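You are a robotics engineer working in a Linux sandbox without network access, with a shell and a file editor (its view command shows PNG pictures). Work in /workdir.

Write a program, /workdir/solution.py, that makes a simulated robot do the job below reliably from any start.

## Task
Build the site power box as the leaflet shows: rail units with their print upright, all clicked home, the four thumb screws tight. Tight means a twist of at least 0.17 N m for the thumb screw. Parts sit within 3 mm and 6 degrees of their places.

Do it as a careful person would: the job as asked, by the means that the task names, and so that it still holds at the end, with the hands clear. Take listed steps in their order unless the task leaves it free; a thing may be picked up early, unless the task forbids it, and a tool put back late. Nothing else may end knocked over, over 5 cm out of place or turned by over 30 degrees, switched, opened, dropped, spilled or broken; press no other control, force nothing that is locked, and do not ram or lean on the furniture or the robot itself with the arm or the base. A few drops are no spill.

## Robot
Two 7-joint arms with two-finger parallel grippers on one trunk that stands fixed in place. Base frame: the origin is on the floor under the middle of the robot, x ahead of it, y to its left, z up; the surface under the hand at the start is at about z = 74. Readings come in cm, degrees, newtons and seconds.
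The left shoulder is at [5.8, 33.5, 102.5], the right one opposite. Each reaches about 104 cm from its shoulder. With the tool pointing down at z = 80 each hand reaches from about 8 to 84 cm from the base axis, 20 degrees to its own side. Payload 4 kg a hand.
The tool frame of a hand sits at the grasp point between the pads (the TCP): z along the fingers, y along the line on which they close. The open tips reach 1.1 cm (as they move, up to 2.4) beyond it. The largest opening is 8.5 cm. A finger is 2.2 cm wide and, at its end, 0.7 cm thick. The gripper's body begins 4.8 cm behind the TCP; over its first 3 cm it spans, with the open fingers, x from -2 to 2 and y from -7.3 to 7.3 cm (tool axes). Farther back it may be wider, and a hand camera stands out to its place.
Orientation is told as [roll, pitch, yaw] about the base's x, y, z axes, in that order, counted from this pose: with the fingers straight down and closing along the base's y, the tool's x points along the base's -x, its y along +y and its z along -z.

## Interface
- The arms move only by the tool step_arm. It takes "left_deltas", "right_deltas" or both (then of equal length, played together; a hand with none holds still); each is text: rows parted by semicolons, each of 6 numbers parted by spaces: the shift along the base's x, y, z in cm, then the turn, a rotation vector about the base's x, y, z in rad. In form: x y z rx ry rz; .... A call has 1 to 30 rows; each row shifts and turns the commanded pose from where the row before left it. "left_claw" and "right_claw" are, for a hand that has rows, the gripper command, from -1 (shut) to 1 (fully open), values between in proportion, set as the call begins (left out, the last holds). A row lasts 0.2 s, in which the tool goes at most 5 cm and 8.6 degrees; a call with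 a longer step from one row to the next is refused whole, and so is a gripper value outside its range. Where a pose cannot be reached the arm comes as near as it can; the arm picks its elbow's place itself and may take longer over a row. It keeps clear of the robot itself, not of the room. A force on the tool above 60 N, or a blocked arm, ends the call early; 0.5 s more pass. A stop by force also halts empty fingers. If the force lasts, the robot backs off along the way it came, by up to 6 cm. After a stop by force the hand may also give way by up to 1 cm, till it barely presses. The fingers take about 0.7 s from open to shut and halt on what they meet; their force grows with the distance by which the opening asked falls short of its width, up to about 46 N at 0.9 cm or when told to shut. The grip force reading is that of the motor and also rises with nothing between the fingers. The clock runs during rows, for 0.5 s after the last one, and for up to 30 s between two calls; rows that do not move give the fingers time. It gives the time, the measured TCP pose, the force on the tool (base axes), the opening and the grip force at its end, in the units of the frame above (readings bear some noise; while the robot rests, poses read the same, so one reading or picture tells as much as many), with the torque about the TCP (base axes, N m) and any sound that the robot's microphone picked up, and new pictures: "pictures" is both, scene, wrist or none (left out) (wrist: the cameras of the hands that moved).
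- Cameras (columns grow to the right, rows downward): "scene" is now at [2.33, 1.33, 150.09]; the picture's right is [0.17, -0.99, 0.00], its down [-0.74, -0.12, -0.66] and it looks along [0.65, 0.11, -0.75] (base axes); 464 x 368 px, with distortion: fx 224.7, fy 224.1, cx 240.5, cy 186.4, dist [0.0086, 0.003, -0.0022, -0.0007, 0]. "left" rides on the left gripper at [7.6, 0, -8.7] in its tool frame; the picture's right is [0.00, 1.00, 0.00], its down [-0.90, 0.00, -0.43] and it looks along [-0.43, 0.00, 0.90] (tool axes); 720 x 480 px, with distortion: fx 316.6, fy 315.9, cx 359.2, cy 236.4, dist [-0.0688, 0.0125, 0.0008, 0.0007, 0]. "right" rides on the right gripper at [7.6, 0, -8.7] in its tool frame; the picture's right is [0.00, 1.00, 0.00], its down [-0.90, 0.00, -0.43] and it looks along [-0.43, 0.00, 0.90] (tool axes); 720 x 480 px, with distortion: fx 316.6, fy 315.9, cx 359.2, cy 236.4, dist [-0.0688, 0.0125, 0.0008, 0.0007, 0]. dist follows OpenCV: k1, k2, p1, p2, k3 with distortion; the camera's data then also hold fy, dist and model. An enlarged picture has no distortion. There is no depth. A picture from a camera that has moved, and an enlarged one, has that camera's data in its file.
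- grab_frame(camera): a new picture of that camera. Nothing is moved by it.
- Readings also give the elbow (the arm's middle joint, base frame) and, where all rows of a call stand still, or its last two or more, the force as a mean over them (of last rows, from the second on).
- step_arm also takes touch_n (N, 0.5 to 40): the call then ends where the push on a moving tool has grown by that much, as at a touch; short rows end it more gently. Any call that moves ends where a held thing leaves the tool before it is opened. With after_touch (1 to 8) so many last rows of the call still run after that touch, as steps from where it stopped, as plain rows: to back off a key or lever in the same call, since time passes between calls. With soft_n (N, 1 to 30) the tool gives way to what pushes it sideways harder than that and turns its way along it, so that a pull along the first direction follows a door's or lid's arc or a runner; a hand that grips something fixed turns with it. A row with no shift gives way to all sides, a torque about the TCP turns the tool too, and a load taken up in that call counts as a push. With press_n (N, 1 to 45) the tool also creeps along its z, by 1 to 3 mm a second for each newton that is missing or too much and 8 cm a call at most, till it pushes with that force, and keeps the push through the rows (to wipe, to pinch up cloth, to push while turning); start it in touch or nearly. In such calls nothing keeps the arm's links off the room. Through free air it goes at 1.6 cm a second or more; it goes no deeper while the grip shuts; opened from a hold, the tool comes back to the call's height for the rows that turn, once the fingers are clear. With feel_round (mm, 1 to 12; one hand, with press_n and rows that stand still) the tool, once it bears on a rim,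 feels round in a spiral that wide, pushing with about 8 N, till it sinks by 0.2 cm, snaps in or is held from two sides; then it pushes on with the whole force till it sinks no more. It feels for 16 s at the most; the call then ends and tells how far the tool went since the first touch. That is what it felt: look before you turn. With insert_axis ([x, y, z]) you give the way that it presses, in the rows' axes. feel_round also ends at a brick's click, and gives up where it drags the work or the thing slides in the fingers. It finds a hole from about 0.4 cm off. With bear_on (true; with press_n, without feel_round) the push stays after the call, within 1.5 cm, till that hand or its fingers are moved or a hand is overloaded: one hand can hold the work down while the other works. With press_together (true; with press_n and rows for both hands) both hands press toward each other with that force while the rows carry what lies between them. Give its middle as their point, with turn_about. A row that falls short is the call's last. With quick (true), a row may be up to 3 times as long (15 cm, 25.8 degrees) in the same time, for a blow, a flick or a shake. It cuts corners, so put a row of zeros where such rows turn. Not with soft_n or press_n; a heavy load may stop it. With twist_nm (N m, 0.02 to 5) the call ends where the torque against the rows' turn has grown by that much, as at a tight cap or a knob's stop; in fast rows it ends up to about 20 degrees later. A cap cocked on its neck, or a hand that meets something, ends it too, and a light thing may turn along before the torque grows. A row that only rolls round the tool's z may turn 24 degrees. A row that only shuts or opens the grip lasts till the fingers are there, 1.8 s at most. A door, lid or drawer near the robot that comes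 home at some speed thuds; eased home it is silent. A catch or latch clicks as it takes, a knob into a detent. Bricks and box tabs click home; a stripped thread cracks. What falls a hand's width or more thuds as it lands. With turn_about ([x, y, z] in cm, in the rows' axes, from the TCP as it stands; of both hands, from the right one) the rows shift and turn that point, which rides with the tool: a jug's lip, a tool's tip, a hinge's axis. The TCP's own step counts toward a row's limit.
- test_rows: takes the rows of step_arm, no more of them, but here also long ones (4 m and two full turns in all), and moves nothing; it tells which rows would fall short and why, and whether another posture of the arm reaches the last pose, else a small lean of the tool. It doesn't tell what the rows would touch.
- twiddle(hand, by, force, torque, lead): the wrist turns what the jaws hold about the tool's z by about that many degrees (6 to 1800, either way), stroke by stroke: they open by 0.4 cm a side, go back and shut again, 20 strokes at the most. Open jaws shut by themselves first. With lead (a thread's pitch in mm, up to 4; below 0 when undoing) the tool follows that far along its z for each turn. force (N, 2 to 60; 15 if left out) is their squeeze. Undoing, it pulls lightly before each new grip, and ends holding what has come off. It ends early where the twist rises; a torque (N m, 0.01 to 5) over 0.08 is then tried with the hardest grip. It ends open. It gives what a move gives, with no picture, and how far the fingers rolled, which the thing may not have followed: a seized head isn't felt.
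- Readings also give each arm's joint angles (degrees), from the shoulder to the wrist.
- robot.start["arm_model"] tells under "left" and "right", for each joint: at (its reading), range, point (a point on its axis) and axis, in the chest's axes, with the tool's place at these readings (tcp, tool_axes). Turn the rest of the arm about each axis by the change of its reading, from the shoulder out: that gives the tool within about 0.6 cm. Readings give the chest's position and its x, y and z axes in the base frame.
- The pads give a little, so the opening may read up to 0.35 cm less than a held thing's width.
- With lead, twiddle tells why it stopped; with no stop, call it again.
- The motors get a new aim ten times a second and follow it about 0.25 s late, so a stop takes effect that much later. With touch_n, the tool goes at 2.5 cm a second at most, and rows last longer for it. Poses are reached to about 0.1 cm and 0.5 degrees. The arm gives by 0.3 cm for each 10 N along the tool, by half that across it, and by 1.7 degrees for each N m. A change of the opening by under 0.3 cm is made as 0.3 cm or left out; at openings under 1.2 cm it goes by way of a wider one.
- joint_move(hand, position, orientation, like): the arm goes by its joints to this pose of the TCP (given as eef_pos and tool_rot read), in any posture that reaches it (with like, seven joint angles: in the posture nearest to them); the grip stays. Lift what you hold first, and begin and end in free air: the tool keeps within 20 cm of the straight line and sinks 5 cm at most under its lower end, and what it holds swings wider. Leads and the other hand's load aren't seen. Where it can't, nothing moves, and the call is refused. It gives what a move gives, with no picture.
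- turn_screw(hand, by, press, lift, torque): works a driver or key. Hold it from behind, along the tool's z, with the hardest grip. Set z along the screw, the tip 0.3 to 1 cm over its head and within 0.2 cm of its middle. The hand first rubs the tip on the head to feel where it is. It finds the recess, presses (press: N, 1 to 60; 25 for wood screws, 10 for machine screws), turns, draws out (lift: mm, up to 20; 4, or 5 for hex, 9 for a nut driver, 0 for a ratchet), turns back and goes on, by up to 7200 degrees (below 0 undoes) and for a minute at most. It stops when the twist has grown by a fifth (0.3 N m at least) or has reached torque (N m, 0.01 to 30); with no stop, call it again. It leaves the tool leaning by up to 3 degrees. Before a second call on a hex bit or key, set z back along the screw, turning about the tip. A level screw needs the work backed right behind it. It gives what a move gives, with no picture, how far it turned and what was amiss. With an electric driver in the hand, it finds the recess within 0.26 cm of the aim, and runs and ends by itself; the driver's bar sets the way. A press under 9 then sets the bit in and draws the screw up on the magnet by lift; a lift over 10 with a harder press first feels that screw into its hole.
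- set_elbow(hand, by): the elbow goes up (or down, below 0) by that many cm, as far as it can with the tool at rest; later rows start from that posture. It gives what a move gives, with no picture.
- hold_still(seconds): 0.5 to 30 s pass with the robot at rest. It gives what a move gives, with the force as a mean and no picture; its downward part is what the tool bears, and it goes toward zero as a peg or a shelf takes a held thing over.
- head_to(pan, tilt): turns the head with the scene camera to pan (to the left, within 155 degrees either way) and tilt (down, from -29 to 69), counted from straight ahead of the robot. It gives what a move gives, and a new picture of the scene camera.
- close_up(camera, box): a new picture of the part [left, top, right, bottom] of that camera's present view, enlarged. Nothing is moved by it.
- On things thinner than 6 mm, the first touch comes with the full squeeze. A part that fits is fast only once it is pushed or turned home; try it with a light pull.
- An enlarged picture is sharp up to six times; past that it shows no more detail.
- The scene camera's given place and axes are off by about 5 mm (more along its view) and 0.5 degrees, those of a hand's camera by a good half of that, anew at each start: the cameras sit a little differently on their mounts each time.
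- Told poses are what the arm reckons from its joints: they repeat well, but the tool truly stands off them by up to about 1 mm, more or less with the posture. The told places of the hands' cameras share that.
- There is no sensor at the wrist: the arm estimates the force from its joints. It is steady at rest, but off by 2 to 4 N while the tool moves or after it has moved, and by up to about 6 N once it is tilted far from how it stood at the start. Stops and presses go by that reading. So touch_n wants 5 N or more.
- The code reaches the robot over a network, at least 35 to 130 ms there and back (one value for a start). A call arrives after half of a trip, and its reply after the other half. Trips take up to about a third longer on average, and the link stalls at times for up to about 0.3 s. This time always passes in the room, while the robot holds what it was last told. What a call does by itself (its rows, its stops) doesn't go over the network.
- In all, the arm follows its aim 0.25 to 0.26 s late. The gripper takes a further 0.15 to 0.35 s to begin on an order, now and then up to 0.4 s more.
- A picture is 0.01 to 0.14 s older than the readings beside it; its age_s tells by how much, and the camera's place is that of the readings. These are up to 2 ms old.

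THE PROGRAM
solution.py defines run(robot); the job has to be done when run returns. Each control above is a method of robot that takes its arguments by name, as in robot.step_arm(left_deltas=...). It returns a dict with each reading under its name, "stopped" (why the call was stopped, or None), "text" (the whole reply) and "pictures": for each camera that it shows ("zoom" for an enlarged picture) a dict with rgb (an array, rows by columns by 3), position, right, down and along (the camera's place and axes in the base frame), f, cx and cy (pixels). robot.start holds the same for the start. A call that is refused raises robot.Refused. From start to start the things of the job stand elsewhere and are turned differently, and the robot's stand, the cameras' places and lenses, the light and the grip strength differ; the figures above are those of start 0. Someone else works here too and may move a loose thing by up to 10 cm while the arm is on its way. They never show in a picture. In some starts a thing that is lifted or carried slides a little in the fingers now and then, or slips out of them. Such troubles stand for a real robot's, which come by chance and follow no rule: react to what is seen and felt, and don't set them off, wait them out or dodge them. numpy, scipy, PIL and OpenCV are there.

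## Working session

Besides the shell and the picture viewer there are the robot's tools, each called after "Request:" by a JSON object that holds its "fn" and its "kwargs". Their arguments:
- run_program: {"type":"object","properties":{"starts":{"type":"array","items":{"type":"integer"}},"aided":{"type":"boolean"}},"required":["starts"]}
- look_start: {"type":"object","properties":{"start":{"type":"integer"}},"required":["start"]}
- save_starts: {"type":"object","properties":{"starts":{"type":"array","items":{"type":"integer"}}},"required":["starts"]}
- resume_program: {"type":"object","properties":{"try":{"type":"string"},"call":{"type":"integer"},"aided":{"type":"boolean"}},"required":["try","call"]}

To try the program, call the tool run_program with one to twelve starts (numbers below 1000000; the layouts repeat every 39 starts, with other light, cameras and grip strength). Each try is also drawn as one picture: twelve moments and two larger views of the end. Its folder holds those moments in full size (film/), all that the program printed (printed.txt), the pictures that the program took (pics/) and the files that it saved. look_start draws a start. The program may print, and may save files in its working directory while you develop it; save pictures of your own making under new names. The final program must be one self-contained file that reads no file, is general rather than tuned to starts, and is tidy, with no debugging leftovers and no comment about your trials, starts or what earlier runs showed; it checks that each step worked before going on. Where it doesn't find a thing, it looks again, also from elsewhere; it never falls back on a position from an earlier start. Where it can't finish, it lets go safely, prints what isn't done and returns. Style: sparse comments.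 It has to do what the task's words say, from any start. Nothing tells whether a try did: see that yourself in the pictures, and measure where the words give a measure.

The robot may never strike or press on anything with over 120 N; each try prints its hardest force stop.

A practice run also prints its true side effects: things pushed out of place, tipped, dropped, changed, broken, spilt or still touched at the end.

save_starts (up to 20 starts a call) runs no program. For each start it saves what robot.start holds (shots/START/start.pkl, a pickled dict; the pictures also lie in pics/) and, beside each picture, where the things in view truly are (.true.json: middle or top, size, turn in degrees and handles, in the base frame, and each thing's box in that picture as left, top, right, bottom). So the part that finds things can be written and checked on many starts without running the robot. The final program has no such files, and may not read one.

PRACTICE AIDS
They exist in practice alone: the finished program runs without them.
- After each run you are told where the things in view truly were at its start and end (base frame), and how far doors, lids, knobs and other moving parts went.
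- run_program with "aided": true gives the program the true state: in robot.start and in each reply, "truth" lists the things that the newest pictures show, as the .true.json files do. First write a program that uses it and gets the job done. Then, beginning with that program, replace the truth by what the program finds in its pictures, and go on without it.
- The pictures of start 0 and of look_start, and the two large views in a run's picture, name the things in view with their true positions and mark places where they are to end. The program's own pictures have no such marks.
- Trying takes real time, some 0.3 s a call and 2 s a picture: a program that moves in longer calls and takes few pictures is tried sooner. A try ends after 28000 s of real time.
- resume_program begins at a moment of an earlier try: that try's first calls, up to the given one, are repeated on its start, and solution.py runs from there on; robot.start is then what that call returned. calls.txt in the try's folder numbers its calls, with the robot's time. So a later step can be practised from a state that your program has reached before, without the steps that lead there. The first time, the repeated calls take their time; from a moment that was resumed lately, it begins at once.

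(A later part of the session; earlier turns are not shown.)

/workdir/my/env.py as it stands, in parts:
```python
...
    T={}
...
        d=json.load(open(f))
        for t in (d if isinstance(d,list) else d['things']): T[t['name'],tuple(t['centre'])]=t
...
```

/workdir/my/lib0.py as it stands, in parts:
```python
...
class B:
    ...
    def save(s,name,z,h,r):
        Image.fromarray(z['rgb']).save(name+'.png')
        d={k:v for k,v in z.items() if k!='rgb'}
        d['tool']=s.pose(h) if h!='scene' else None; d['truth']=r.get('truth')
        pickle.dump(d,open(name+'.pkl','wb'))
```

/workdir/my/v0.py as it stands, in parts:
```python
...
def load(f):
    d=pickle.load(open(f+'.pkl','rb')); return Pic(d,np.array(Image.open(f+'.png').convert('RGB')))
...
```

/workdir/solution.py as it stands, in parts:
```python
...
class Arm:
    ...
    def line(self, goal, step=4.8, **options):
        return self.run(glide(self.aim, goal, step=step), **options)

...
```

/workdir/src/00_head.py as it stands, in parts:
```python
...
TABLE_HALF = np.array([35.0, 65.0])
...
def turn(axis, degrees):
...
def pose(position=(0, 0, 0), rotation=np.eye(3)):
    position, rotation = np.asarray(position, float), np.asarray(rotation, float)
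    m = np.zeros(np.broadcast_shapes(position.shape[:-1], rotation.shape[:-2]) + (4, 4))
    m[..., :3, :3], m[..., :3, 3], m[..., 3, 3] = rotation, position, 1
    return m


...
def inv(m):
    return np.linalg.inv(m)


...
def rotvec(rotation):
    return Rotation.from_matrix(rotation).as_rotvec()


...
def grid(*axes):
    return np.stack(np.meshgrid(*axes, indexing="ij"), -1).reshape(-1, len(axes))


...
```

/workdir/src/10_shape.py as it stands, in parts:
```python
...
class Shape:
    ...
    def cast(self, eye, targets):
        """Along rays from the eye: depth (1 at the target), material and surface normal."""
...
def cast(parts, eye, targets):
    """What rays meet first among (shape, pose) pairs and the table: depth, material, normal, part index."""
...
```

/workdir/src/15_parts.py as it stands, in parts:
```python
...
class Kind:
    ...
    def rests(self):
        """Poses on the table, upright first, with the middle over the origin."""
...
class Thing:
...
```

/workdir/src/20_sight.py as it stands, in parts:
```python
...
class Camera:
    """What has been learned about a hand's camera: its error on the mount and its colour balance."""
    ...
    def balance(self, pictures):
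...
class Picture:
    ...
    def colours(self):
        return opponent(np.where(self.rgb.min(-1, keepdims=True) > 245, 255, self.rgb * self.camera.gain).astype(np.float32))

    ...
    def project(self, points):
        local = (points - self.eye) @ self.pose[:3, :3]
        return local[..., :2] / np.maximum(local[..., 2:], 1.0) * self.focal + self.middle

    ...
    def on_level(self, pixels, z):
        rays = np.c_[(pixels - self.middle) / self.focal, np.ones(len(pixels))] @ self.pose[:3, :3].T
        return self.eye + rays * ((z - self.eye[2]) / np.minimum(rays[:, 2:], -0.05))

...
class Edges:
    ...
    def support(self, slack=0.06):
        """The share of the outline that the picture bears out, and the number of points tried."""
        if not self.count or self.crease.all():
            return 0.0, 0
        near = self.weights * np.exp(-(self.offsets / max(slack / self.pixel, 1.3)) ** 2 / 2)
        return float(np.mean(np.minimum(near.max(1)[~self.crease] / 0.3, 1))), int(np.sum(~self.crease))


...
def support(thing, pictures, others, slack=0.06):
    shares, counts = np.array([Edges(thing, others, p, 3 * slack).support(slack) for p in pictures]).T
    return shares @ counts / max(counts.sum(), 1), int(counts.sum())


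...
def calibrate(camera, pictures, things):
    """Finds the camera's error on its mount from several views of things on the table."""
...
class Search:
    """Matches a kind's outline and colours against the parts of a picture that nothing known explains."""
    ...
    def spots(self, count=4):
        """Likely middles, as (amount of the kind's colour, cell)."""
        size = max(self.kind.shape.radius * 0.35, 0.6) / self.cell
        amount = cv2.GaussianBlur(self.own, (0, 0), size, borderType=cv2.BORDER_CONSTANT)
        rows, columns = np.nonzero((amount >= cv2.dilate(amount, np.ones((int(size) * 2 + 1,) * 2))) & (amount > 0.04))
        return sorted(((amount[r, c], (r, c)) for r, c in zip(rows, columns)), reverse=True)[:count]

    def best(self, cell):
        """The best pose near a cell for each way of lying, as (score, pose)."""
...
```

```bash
exec(''.join(open(f).read() for f in sorted(glob.glob('/workdir/src/*.py'))))
def truth(s):
    T={}
    for f in glob.glob(f'/workdir/shots/{s%39}/pics/*.true.json'):
        d=json.load(open(f))
        for t in (d if isinstance(d,list) else d['things']): T[t['name'],tuple(t['centre'])]=t
    return list(T.values())
MOUNT=pose([7.6,0,-8.7],np.array([[0,1,0],[-.9026,0,-.4305],[-.4305,0,.9026]]).T)
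def loadpic(f,cam,gap=8.5):
    d=json.load(open(f+'.json')); d['rgb']=np.array(Image.open(f+'.png').convert('RGB'))
    return Picture(d,cam,camera_pose(d)@inv(MOUNT),gap)
def overlay(p,things,others=[]):
    im=p.rgb.copy()
    for t in things:
        e=Edges(t,[q for o in things if o is not t for q in o.parts]+others,p,.2)
        if not e.count: continue
        near=(e.weights*np.exp(-(e.offsets/max(.06/e.pixel,1.3))**2/2)).max(1)
        for u,n,c in zip(p.project(e.points),near,e.crease): cv2.circle(im,tuple((u*16).round().astype(int)),12,(0,255,255) if c else (255,0,255) if n>.15 else (255,0,0) if n>.04 else (0,0,0),-1,cv2.LINE_AA,4)
    return im
def show(ims,cols=2,f='/workdir/my/m.png',k=1):
    ims=[cv2.resize(i,(int(720*k),int(482*k)),interpolation=cv2.INTER_AREA) for i in ims]; ims+= [ims[0]*0]*(-len(ims)%cols)
    Image.fromarray(np.vstack([np.hstack(ims[i:i+cols]) for i in range(0,len(ims),cols)])).save(f)
EOF
cat > my/p1.py <<'EOF'
import sys
exec(open('/workdir/my/env.py').read())
ORDER=[CASE,COVER,LEAFLET,STRIP,YELLOW_OUTLET,BLUE_OUTLET,BLUE_OUTLET,*RAIL_UNITS,BUSBAR,GLAND,WINDOW]+[SCREW]*4
def survey(s,verbose=True):
    z=sorted(glob.glob(f'/workdir/runs/008_start{s}/pics/*_zoom.png')); cams=[Camera(),Camera()]
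    pics=[loadpic(f[:-4],cams[i//4]) for i,f in enumerate(z)]
    for i,c in enumerate(cams): c.balance(pics[4*i:4*i+4])
    table=np.array([float(v) for v in open(f'/workdir/runs/008_start{s}/printed.txt').readline().split()[1:3]])
    things=[]; tr=truth(s)
    for kind in ORDER:
        t0=time.time(); known=[q for t in things for q in t.parts]
        S=[Search(kind,p,known,table) for p in pics]
        spots=sorted([(a*(1-.25*np.abs(np.array(c)/s_.own.shape*2-1).max()**4),i,c) for i,s_ in enumerate(S) for a,c in s_.spots()],reverse=True)
        ch=[]
        for a,i,c in spots:
            if sum(np.linalg.norm(S[i].places[c]-S[j].places[d])<kind.shape.radius for j,d in ch)<2 and len(ch)<6: ch.append((i,c))
        C=sorted([(sc,i,at) for i,c in ch for sc,at in S[i].best(c)],key=lambda x:-x[0])[:3]; t1=time.time(); R=[]
        for sc,i,at in C:
            t=Thing(kind,at); fit(t,[pics[i]],known); su,n=support(t,[pics[i]],known,.12); R.append((su*max(sc,0)**.5,su,n,sc,t,i))
        if not R: print(kind.name,'none'); continue
        b=max(R,key=lambda r:r[0]); t=b[4]; things.append(t)
        d=min(tr,key=lambda q:np.linalg.norm(q['centre']-t.centre))
        if verbose: print('%-18s'%kind.name,t.centre.round(1),'up%.1f'%t.pose[2,2],'sup %.2f n %d sc %.0f'%b[1:4],'|',d['name'][:12],d['tilt'],'%.1f'%np.linalg.norm(d['centre']-t.centre),'t %.1f %.1f'%(t1-t0,time.time()-t1),[(round(float(r[1]),2),round(r[3])) for r in R])
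    for i,c in enumerate(cams):
        t0=time.time(); calibrate(c,pics[4*i:4*i+4],[t for t in things if t.kind not in(LEAFLET,)]); print(c.gain.round(2),c.correction[:3,3].round(2),np.degrees(rotvec(c.correction[:3,:3])).round(2),time.time()-t0)
    return pics,things
if __name__=='__main__':
    pics,things=survey(int(sys.argv[1]))
    show([overlay(pics[i],things) for i in (0,2,3,4,6,7)],3,k=.95)
EOF
python my/p1.py 3
```

```text
case               [62.8 13.8 76.7] up1.0 sup 0.87 n 1816 sc 123 | power box ca 0 0.2 t 2.4 0.4 [(0.87, 123), (0.95, 58), (0.01, 0)]
cover              [64.6 50.1 76.2] up1.0 sup 0.90 n 856 sc 167 | power box co 0 0.2 t 1.3 0.2 [(0.9, 167), (0.93, 96), (0.0, 0)]
leaflet            [90.6  7.3 87.3] up1.0 sup 0.91 n 99 sc 127 | main switch 0 29.0 t 0.9 0.0 [(0.91, 127), (0.35, 18)]
screw holder       [45.8  8.1 74.8] up1.0 sup 1.00 n 162 sc 18 | copper busba 0 7.5 t 0.2 0.0 [(1.0, 18), (0.97, 14)]
yellow outlet      [42.2 -8.  76.6] up0.2 sup 0.76 n 168 sc 9 | yellow site  80 0.3 t 2.0 0.1 [(0.76, 9), (0.65, 8), (0.77, 5)]
blue outlet        [ 38.7 -33.7  76.6] up0.2 sup 0.75 n 157 sc 16 | blue site ou 80 0.2 t 1.8 0.1 [(0.38, 23), (0.36, 19), (0.75, 16)]
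blue outlet        [ 54.8 -13.5  77.9] up1.0 sup 0.38 n 160 sc 23 | neutral bloc 90 3.6 t 1.5 0.1 [(0.38, 23), (0.36, 19), (0.26, 16)]
main switch        [66.4 -5.5 77.4] up1.0 sup 0.89 n 223 sc 14 | main switch 0 0.1 t 0.5 0.1 [(0.7, 22), (0.46, 20), (0.89, 14)]
earth leakage trip [61.  79.3 77.4] up1.0 sup 0.00 n 42 sc -1 | power box co 0 29.6 t 1.2 0.0 [(0.0, -1), (0.16, -1), (0.0, -1)]
surge arrester     [ 70.8 -23.1  74.9] up0.0 sup 0.98 n 135 sc 38 | surge arrest 90 0.1 t 0.5 0.1 [(0.98, 38), (0.82, 34), (0.33, 19)]
supply lamp        [61.6 79.2 77. ] up1.0 sup 0.00 n 23 sc -0 | power box co 0 29.5 t 1.1 0.0 [(0.0, 0), (0.03, 0), (0.37, 0)]
circuit breaker    [ 59.9 -31.3  74.9] up0.0 sup 0.56 n 82 sc 5 | supply lamp 90 0.6 t 1.2 0.1 [(0.56, 5), (0.18, 3), (0.13, 3)]
circuit breaker    [55.7 -6.4 77.4] up1.0 sup 0.93 n 75 sc 2 | circuit brea 0 0.2 t 1.1 0.1 [(0.18, 3), (0.13, 3), (0.93, 2)]
circuit breaker    [53.6 76.  77.4] up1.0 sup 0.18 n 121 sc 3 | power box co 0 28.3 t 1.1 0.1 [(0.18, 3), (0.13, 3), (0.14, 1)]
neutral block      [ 56.1 -15.1  74.9] up0.0 sup 0.79 n 85 sc 17 | neutral bloc 90 0.1 t 0.9 0.1 [(0.79, 17), (0.54, 11), (0.69, 7)]
earth block        [ 49.5 -30.5  74.9] up-0.0 sup 0.99 n 138 sc 39 | earth block 90 0.1 t 0.5 0.1 [(0.99, 39), (0.93, 31), (0.27, 19)]
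busbar             [38.5  6.7 75.3] up1.0 sup 0.85 n 217 sc 3 | copper busba 0 0.1 t 0.3 0.0 [(0.85, 3), (0.0, 0)]
cable gland        [38.7 76.5 75.7] up1.0 sup 0.37 n 105 sc 1 | power box co 0 37.0 t 0.4 0.1 [(0.37, 1), (0.09, 1), (0.08, 0)]
window             [ 78.  -44.5  75.2] up1.0 sup 0.39 n 43 sc 4 | circuit brea 90 8.8 t 0.6 0.0 [(0.39, 4), (0.0, 0), (0.0, -1)]
thumb screw        [ 42.3 -16.6  75.2] up-0.0 sup 0.42 n 55 sc 2 | blue site ou 80 2.3 t 0.4 0.0 [(0.42, 2), (0.39, 1), (0.4, 1)]
thumb screw        [ 40.8 -14.8  75.2] up-0.0 sup 0.53 n 34 sc 2 | blue site ou 80 4.5 t 0.5 0.0 [(0.43, 2), (0.45, 2), (0.53, 2)]
thumb screw        [ 40.3 -17.5  75.9] up-1.0 sup 0.51 n 36 sc 1 | blue site ou 80 3.3 t 0.5 0.0 [(0.36, 2), (0.47, 1), (0.51, 1)]
thumb screw        [ 42.7 -18.3  75.2] up0.0 sup 0.48 n 50 sc 2 | blue site ou 80 1.7 t 0.5 0.1 [(0.48, 2), (0.55, 1), (0.54, 1)]
[0.93 1.06 1.03] [ 0.01 -0.04 -0.24] [-0.13 -0.02 -0.07] 1.2538561820983887
[0.78 0.88 0.88] [-0.12  0.06  0.1 ] [ 0.04  0.45 -0.09] 1.2459728717803955
```

View /workdir/my/m.png

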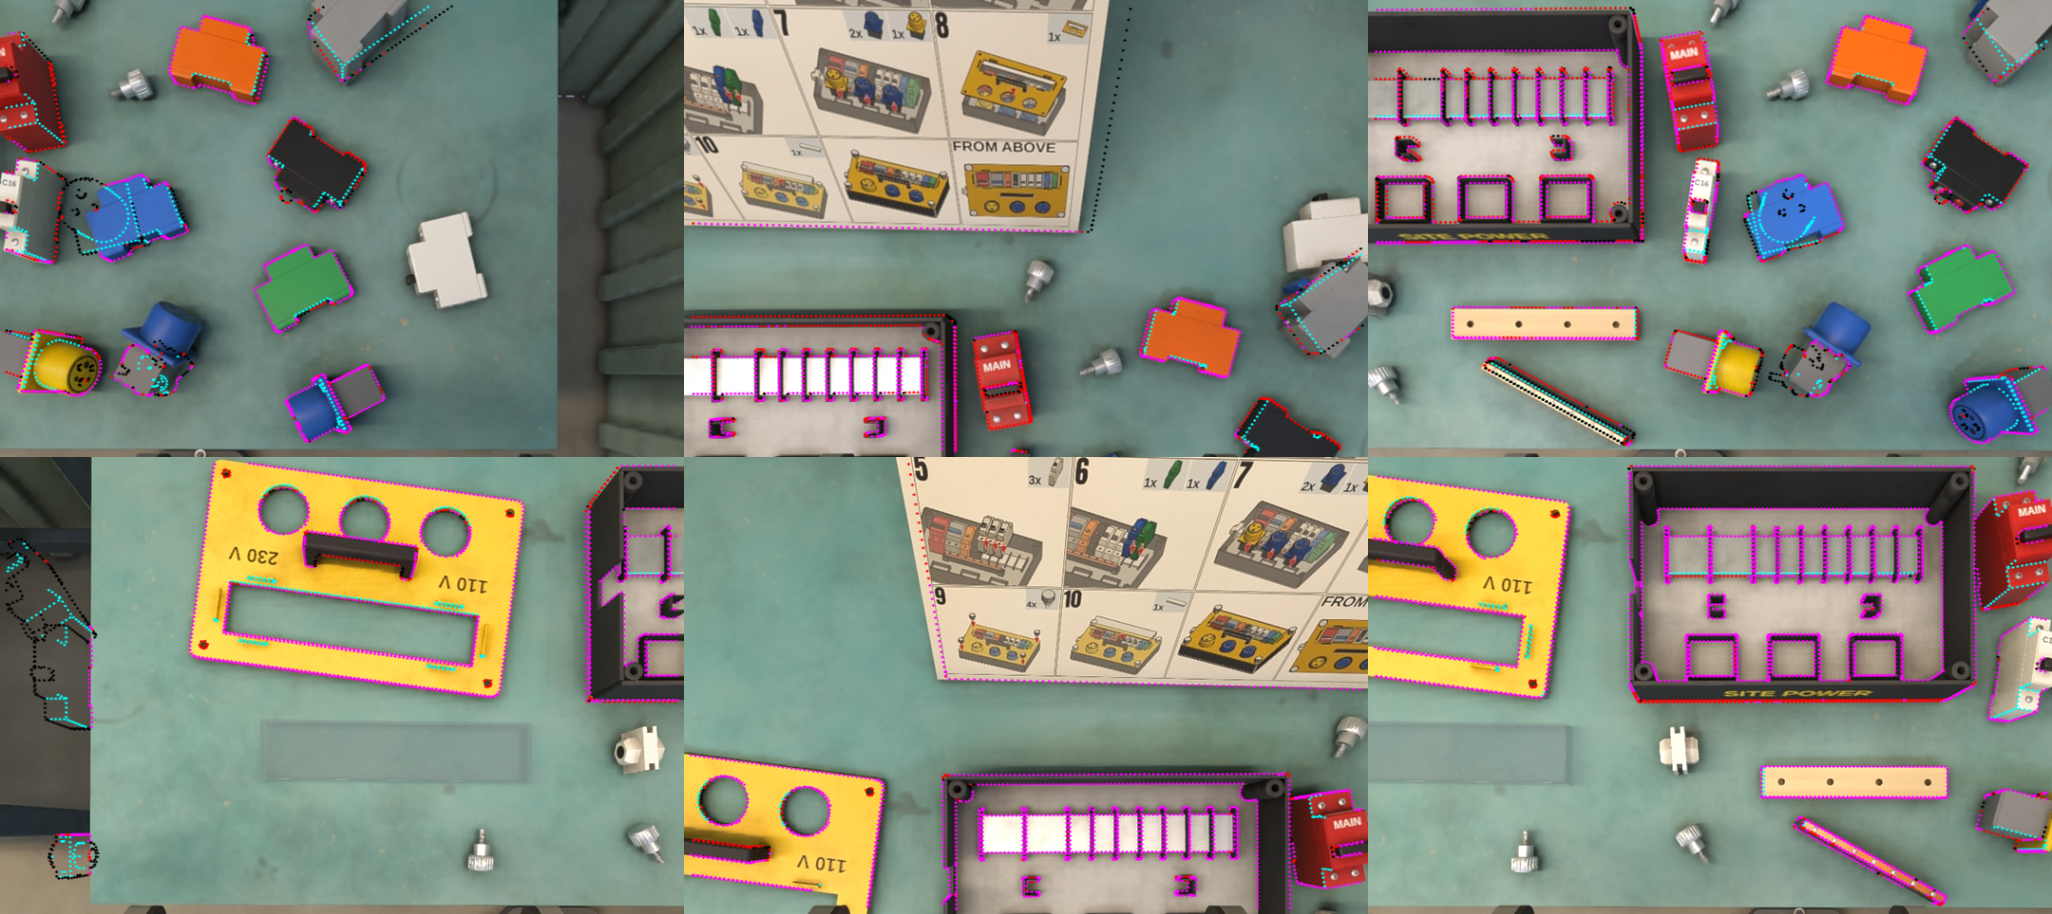

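```bash
cd /workdir && cat > my/p2.py <<'EOF'
import sys
exec(open('/workdir/my/env.py').read())
NAMES={'power box case':CASE,'power box cover':COVER,'copper busbar':BUSBAR,'cable gland':GLAND,'yellow site outlet':YELLOW_OUTLET,'blue site outlet':BLUE_OUTLET,**{k.name:k for k in RAIL_UNITS}}
data=[]; gains=[]
for s in (0,3,7,10,16,21,27,38):
    z=sorted(glob.glob(f'/workdir/runs/008_start{s}/pics/*_zoom.png')); cams=[Camera(),Camera()]
    pics=[loadpic(f[:-4],cams[i//4]) for i,f in enumerate(z)]
    for i,c in enumerate(cams): c.balance(pics[4*i:4*i+4])
    table=np.array([float(v) for v in open(f'/workdir/runs/008_start{s}/printed.txt').readline().split()[1:3]])
    things=[]
    for d in truth(s):
        kind=NAMES[d['name']]; c=np.array(d['centre']); best=None
        P=sorted(pics,key=lambda p:np.abs(p.project(c)/p.size-.5).max())[:1]
        for rest in (kind.rests[:1] if d['tilt']==0 else kind.rests[1:]):
          for al in kind.alike[:1 if len(kind.same)>1 else 2]:
            for y in ((0,) if d['tilt']==0 else (0,90,180,270)):
                t=Thing(kind,pose(c*(1,1,0),turn('z',d['yaw']+y))@rest@al); fit(t,P,[]); su=support(t,P,[],.1)[0]
                if best is None or su>best[0]: best=su,t
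        things.append(best[1])
    for kind in (LEAFLET,STRIP):
        known=[q for t in things for q in t.parts]; S=[Search(kind,p,known,table) for p in pics]
        sc,i,at=max([(sc,i,at) for i,s_ in enumerate(S) for a,c in s_.spots(1) for sc,at in s_.best(c)],key=lambda x:x[0]); t=Thing(kind,at); fit(t,[pics[i]],known); things.append(t)
    for i,c in enumerate(cams): calibrate(c,pics[4*i:4*i+4],things); print(s,c.gain.round(2),c.correction[:3,3].round(2),np.degrees(rotvec(c.correction[:3,:3])).round(2))
    parts=[q for t in things for q in t.parts]
    for k,p in enumerate(pics):
        px=grid(np.arange(4,716,4.),np.arange(4,460,4.)); W=p.on_level(px,74); dep,m,n,o=cast(parts,p.eye,W)
        lab=(m*100+o+1).reshape(178,-1).astype(np.float32)+(n[:,2]>.75).reshape(178,-1)*.5; pure=(cv2.dilate(lab,np.ones((3,3)))==cv2.erode(lab,np.ones((3,3)))).ravel()
        pure&=(o>=0)|np.all(np.abs(W[:,:2]-table)<TABLE_HALF-3,1)
        col=p.colours[px[:,1].astype(int),px[:,0].astype(int)]
        kn=np.array([things[j].kind is CASE for j in o])
        data.append(np.c_[col,m,n[:,2],np.full(len(m),s*2+k//4),kn][pure])
    pickle.dump([(t.kind.name,t.pose) for t in things],open(f'/workdir/my/lab{s}.pkl','wb'))
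np.save('/workdir/my/col.npy',np.vstack(data))
EOF
time python my/p2.py; cat > my/p3.py <<'EOF'
exec(open('/workdir/my/env.py').read())
D=np.load('/workdir/my/col.npy'); ims=[]
for mi,m in enumerate(MATERIALS):
    d=D[D[:,3]==mi]
    if not len(d): continue
    im=np.full((300,520,3),255,np.uint8)
    d=d[np.random.permutation(len(d))[:5000]]
    k=1 if np.abs(SHADES[mi,:,1:]).max()<70 else .4; k*=2
    for q in d:
        for ch,c in ((1,(255,0,0) if q[4]>.75 else (255,170,170)),(2,(0,0,255) if q[4]>.75 else (150,190,255))):
            cv2.circle(im,(int(q[0]*2),int(150-q[ch]*k)),0,c,-1)
    for ch in (0,1): cv2.polylines(im,[np.int32(np.c_[np.arange(256)*2,150-HUES[mi,ch]*k])],False,(0,0,0))
    for v in SHADES[mi,:,0]: cv2.line(im,(int(v*2),0),(int(v*2),300),(0,180,0))
    cv2.line(im,(0,150),(520,150),(200,200,200)); cv2.putText(im,m+' x%.1f'%k,(380,20),0,.6,(0,0,0)); cv2.rectangle(im,(0,0),(519,299),(0,0,0)); ims.append(im)
    d=D[D[:,3]==mi]; M=np.linalg.inv(np.array([[1/3,1,0],[1/3,-1,-1],[1/3,0,1]])); out=[]
    for sel,qs in ((d[d[:,4]<.75],(5,50)),(d[d[:,4]>.75],(3,50,97))):
        for q in qs:
            if len(sel)>20:
                l=np.percentile(sel[:,0],q); n=sel[np.argsort(np.abs(sel[:,0]-l))[:max(10,len(sel)//20)]]; out.append(tuple(int(v) for v in np.median(n[:,:3],0)@M))
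    print(m,len(d),out)
ims+=[ims[0]*0]*(-len(ims)%4); Image.fromarray(np.vstack([np.hstack(ims[i:i+4]) for i in range(0,len(ims),4)])).save('/workdir/my/m.png')
EOF
python my/p3.py
```

```text
0 [0.92 1.02 1.01] [-0.05  0.11 -0.62] [ 0.17  0.16 -0.12]
0 [0.71 0.79 0.79] [ 0.05 -0.1  -0.01] [0.03 0.09 0.2 ]
3 [0.93 1.06 1.03] [ 0.02 -0.04 -0.22] [-0.15 -0.02 -0.06]
3 [0.78 0.88 0.88] [-0.07  0.04  0.13] [ 0.1   0.48 -0.08]
7 [1.05 1.14 1.09] [-0.   -0.12 -0.05] [-0.39  0.23 -0.12]
7 [0.92 0.97 0.94] [-0.01  0.03  0.28] [-0.01 -0.55  0.05]
10 [1.11 1.23 1.2 ] [ 0.05 -0.07 -0.16] [-0.38 -0.01 -0.35]
10 [0.88 0.91 0.85] [-0.03 -0.04  0.69] [ 0.01  0.27 -0.39]
16 [0.94 1.08 1.06] [0.07 0.03 0.3 ] [ 0.   -0.17 -0.39]
16 [0.83 0.91 0.91] [ 0.02 -0.12 -0.34] [ 0.08 -0.25  0.32]
21 [0.92 1.05 1.06] [ 0.04  0.02 -0.35] [-0.01 -0.    0.08]
21 [0.84 0.97 0.99] [-0.04  0.02 -0.44] [0.12 0.21 0.07]
27 [0.98 1.11 1.1 ] [ 0.11  0.02 -0.4 ] [ 0.11 -0.41 -0.13]
27 [0.98 1.08 1.08] [-0.05  0.1  -0.28] [ 0.04  0.2  -0.24]
38 [0.97 1.07 1.04] [-0.01 -0.01 -0.28] [ 0.1  -0.04  0.22]
38 [0.81 0.92 0.92] [-0.    0.    0.51] [-0.13 -0.06 -0.08]
table 656763 [(71, 98, 88), (98, 139, 127), (120, 165, 151)]
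white 11150 [(64, 80, 73), (108, 123, 112), (200, 212, 194), (217, 235, 217), (244, 261, 240)]
grey 5976 [(45, 50, 47), (64, 81, 78), (121, 132, 125), (142, 155, 148), (173, 187, 177)]
slate 3095 [(33, 44, 43), (61, 68, 64), (81, 91, 87), (109, 119, 115), (137, 147, 138)]
black 25928 [(16, 18, 17), (29, 32, 31), (28, 31, 29), (40, 44, 42), (77, 80, 72)]
floor 57687 [(89, 92, 84), (139, 145, 133), (49, 59, 50), (137, 140, 121), (220, 230, 202)]
steel 7884 [(121, 131, 122), (159, 173, 159), (255, 255, 255)]
paper 96101 [(75, 75, 63), (170, 173, 151)]
wood 4447 [(98, 83, 49), (207, 193, 140), (237, 232, 172)]
copper 2 []
red 7986 [(55, 20, 16), (78, 28, 24), (155, 36, 30), (193, 49, 41), (211, 94, 81)]
orange 4539 [(102, 45, 12), (134, 64, 20), (205, 100, 27), (227, 112, 29), (247, 145, 76)]
yellow 44603 [(51, 48, 6), (145, 130, 8), (156, 131, 36), (204, 181, 52), (227, 200, 60)]
green 4513 [(16, 55, 24), (21, 71, 35), (43, 137, 68), (56, 160, 81), (82, 186, 101)]
blue 5710 [(18, 39, 72), (32, 66, 118), (37, 77, 140), (47, 110, 197), (100, 144, 212)]
real	1m2.920s
user	1m26.889s
sys	0m0.358s
```

View /workdir/my/m.png

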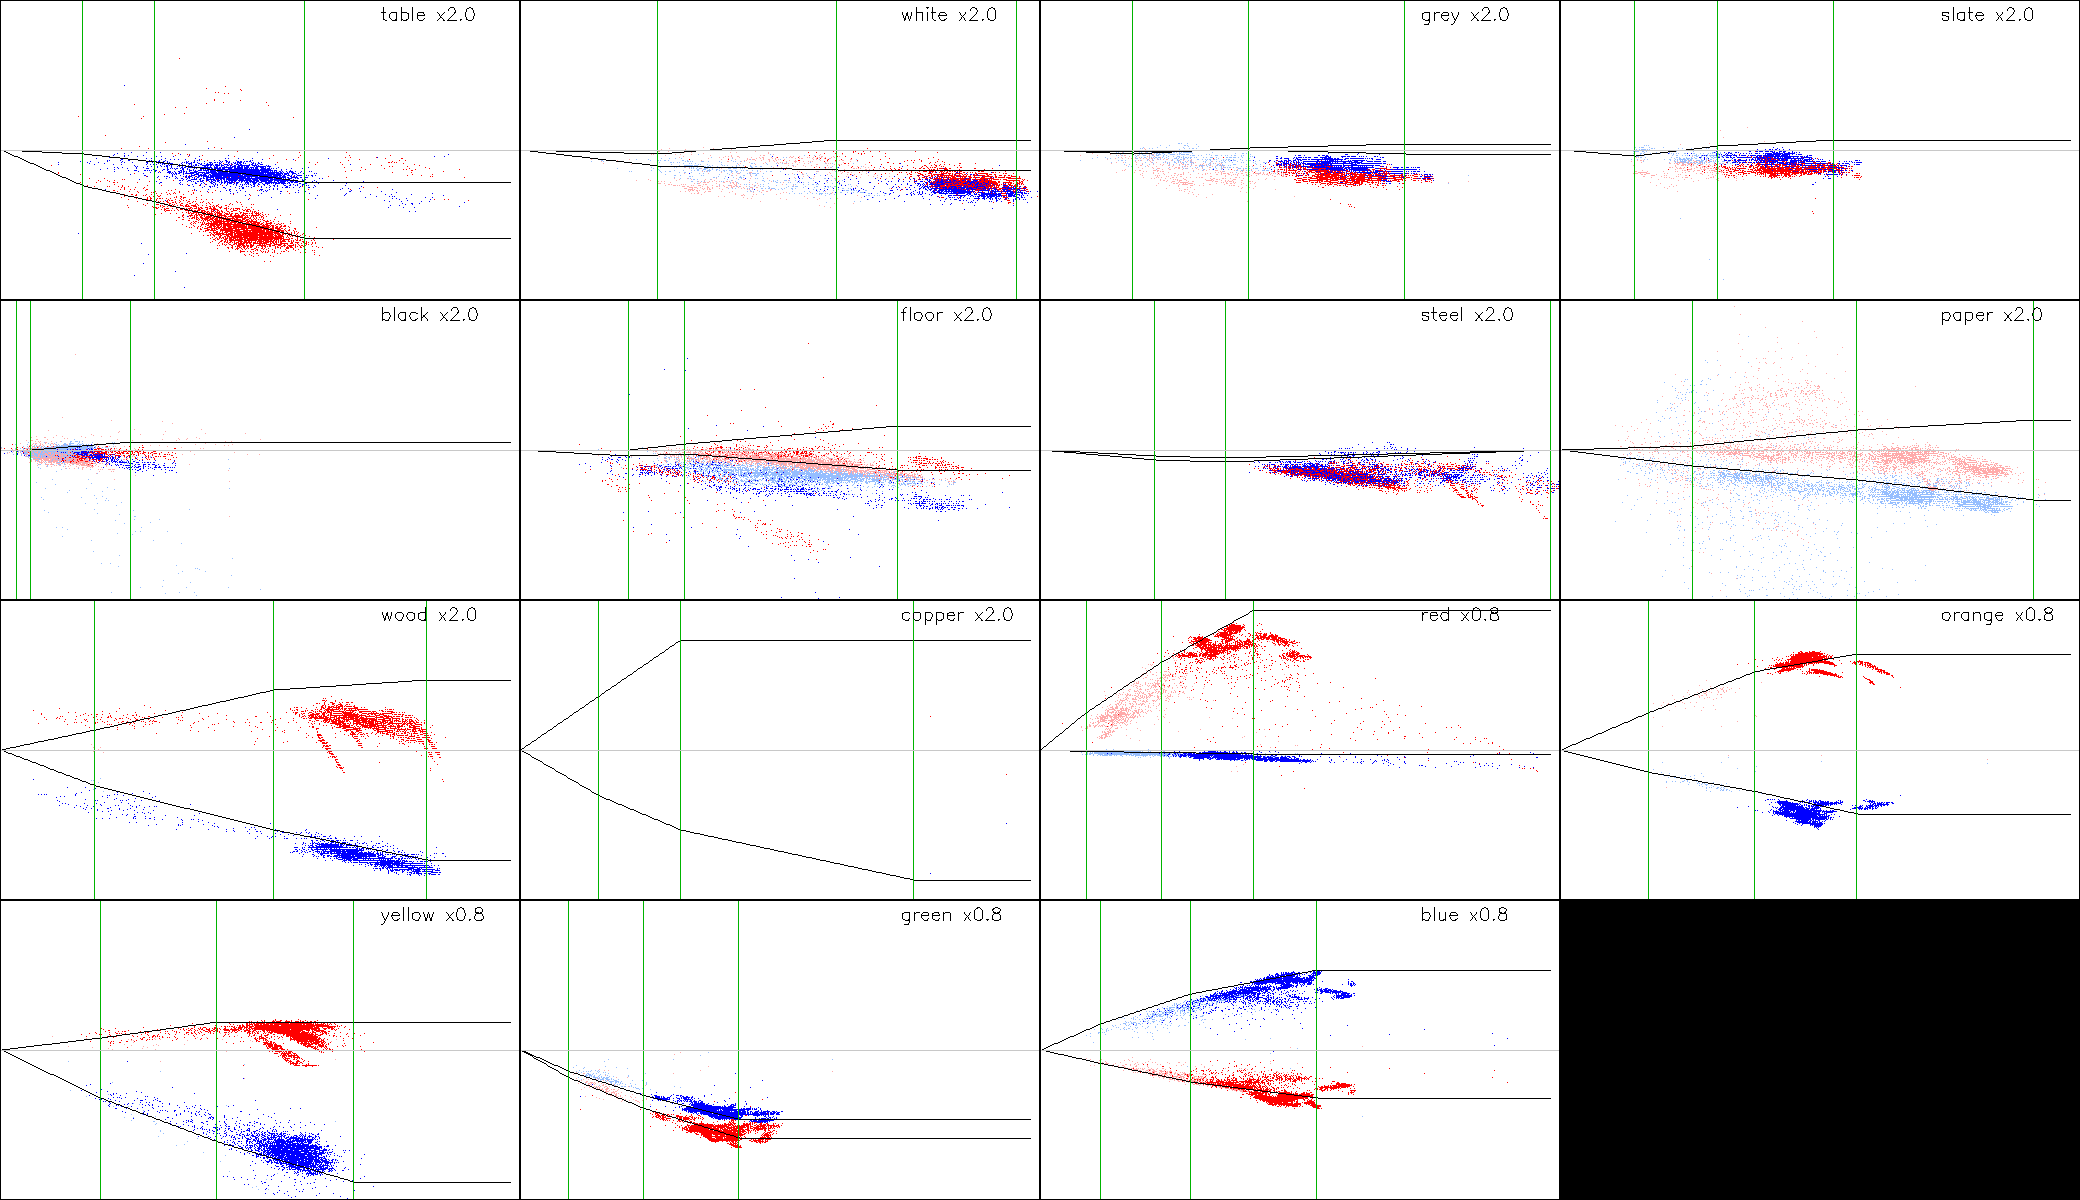

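```bash
cd /workdir; ls; ls src my; wc -l src/*.py
```

```text
my
pics
runs
shots
solution.py
src
start0
my:
col.npy
env.py
kin0.py
lab0.pkl
lab10.pkl
lab16.pkl
lab21.pkl
lab27.pkl
lab3.pkl
lab38.pkl
lab7.pkl
leaf0.png
leaf1.png
leaf2.png
lib0.py
m.png
m1.pkl
m1.py
m2.png
m2.py
m3.py
m4.py
m5.py
meas.py
mont.py
p1.py
p2.py
p3.py
scenes0.png
scenes1.png
scenes2.png
scenes3.png
src_old
summ.py
t1.py
t2.py
t3.py
t4.py
v0.py

src:
00_head.py
05_col.py
10_shape.py
15_parts.py
20_sight.py
  108 src/00_head.py
   46 src/05_col.py
  107 src/10_shape.py
  186 src/15_parts.py
  261 src/20_sight.py
  708 total
```

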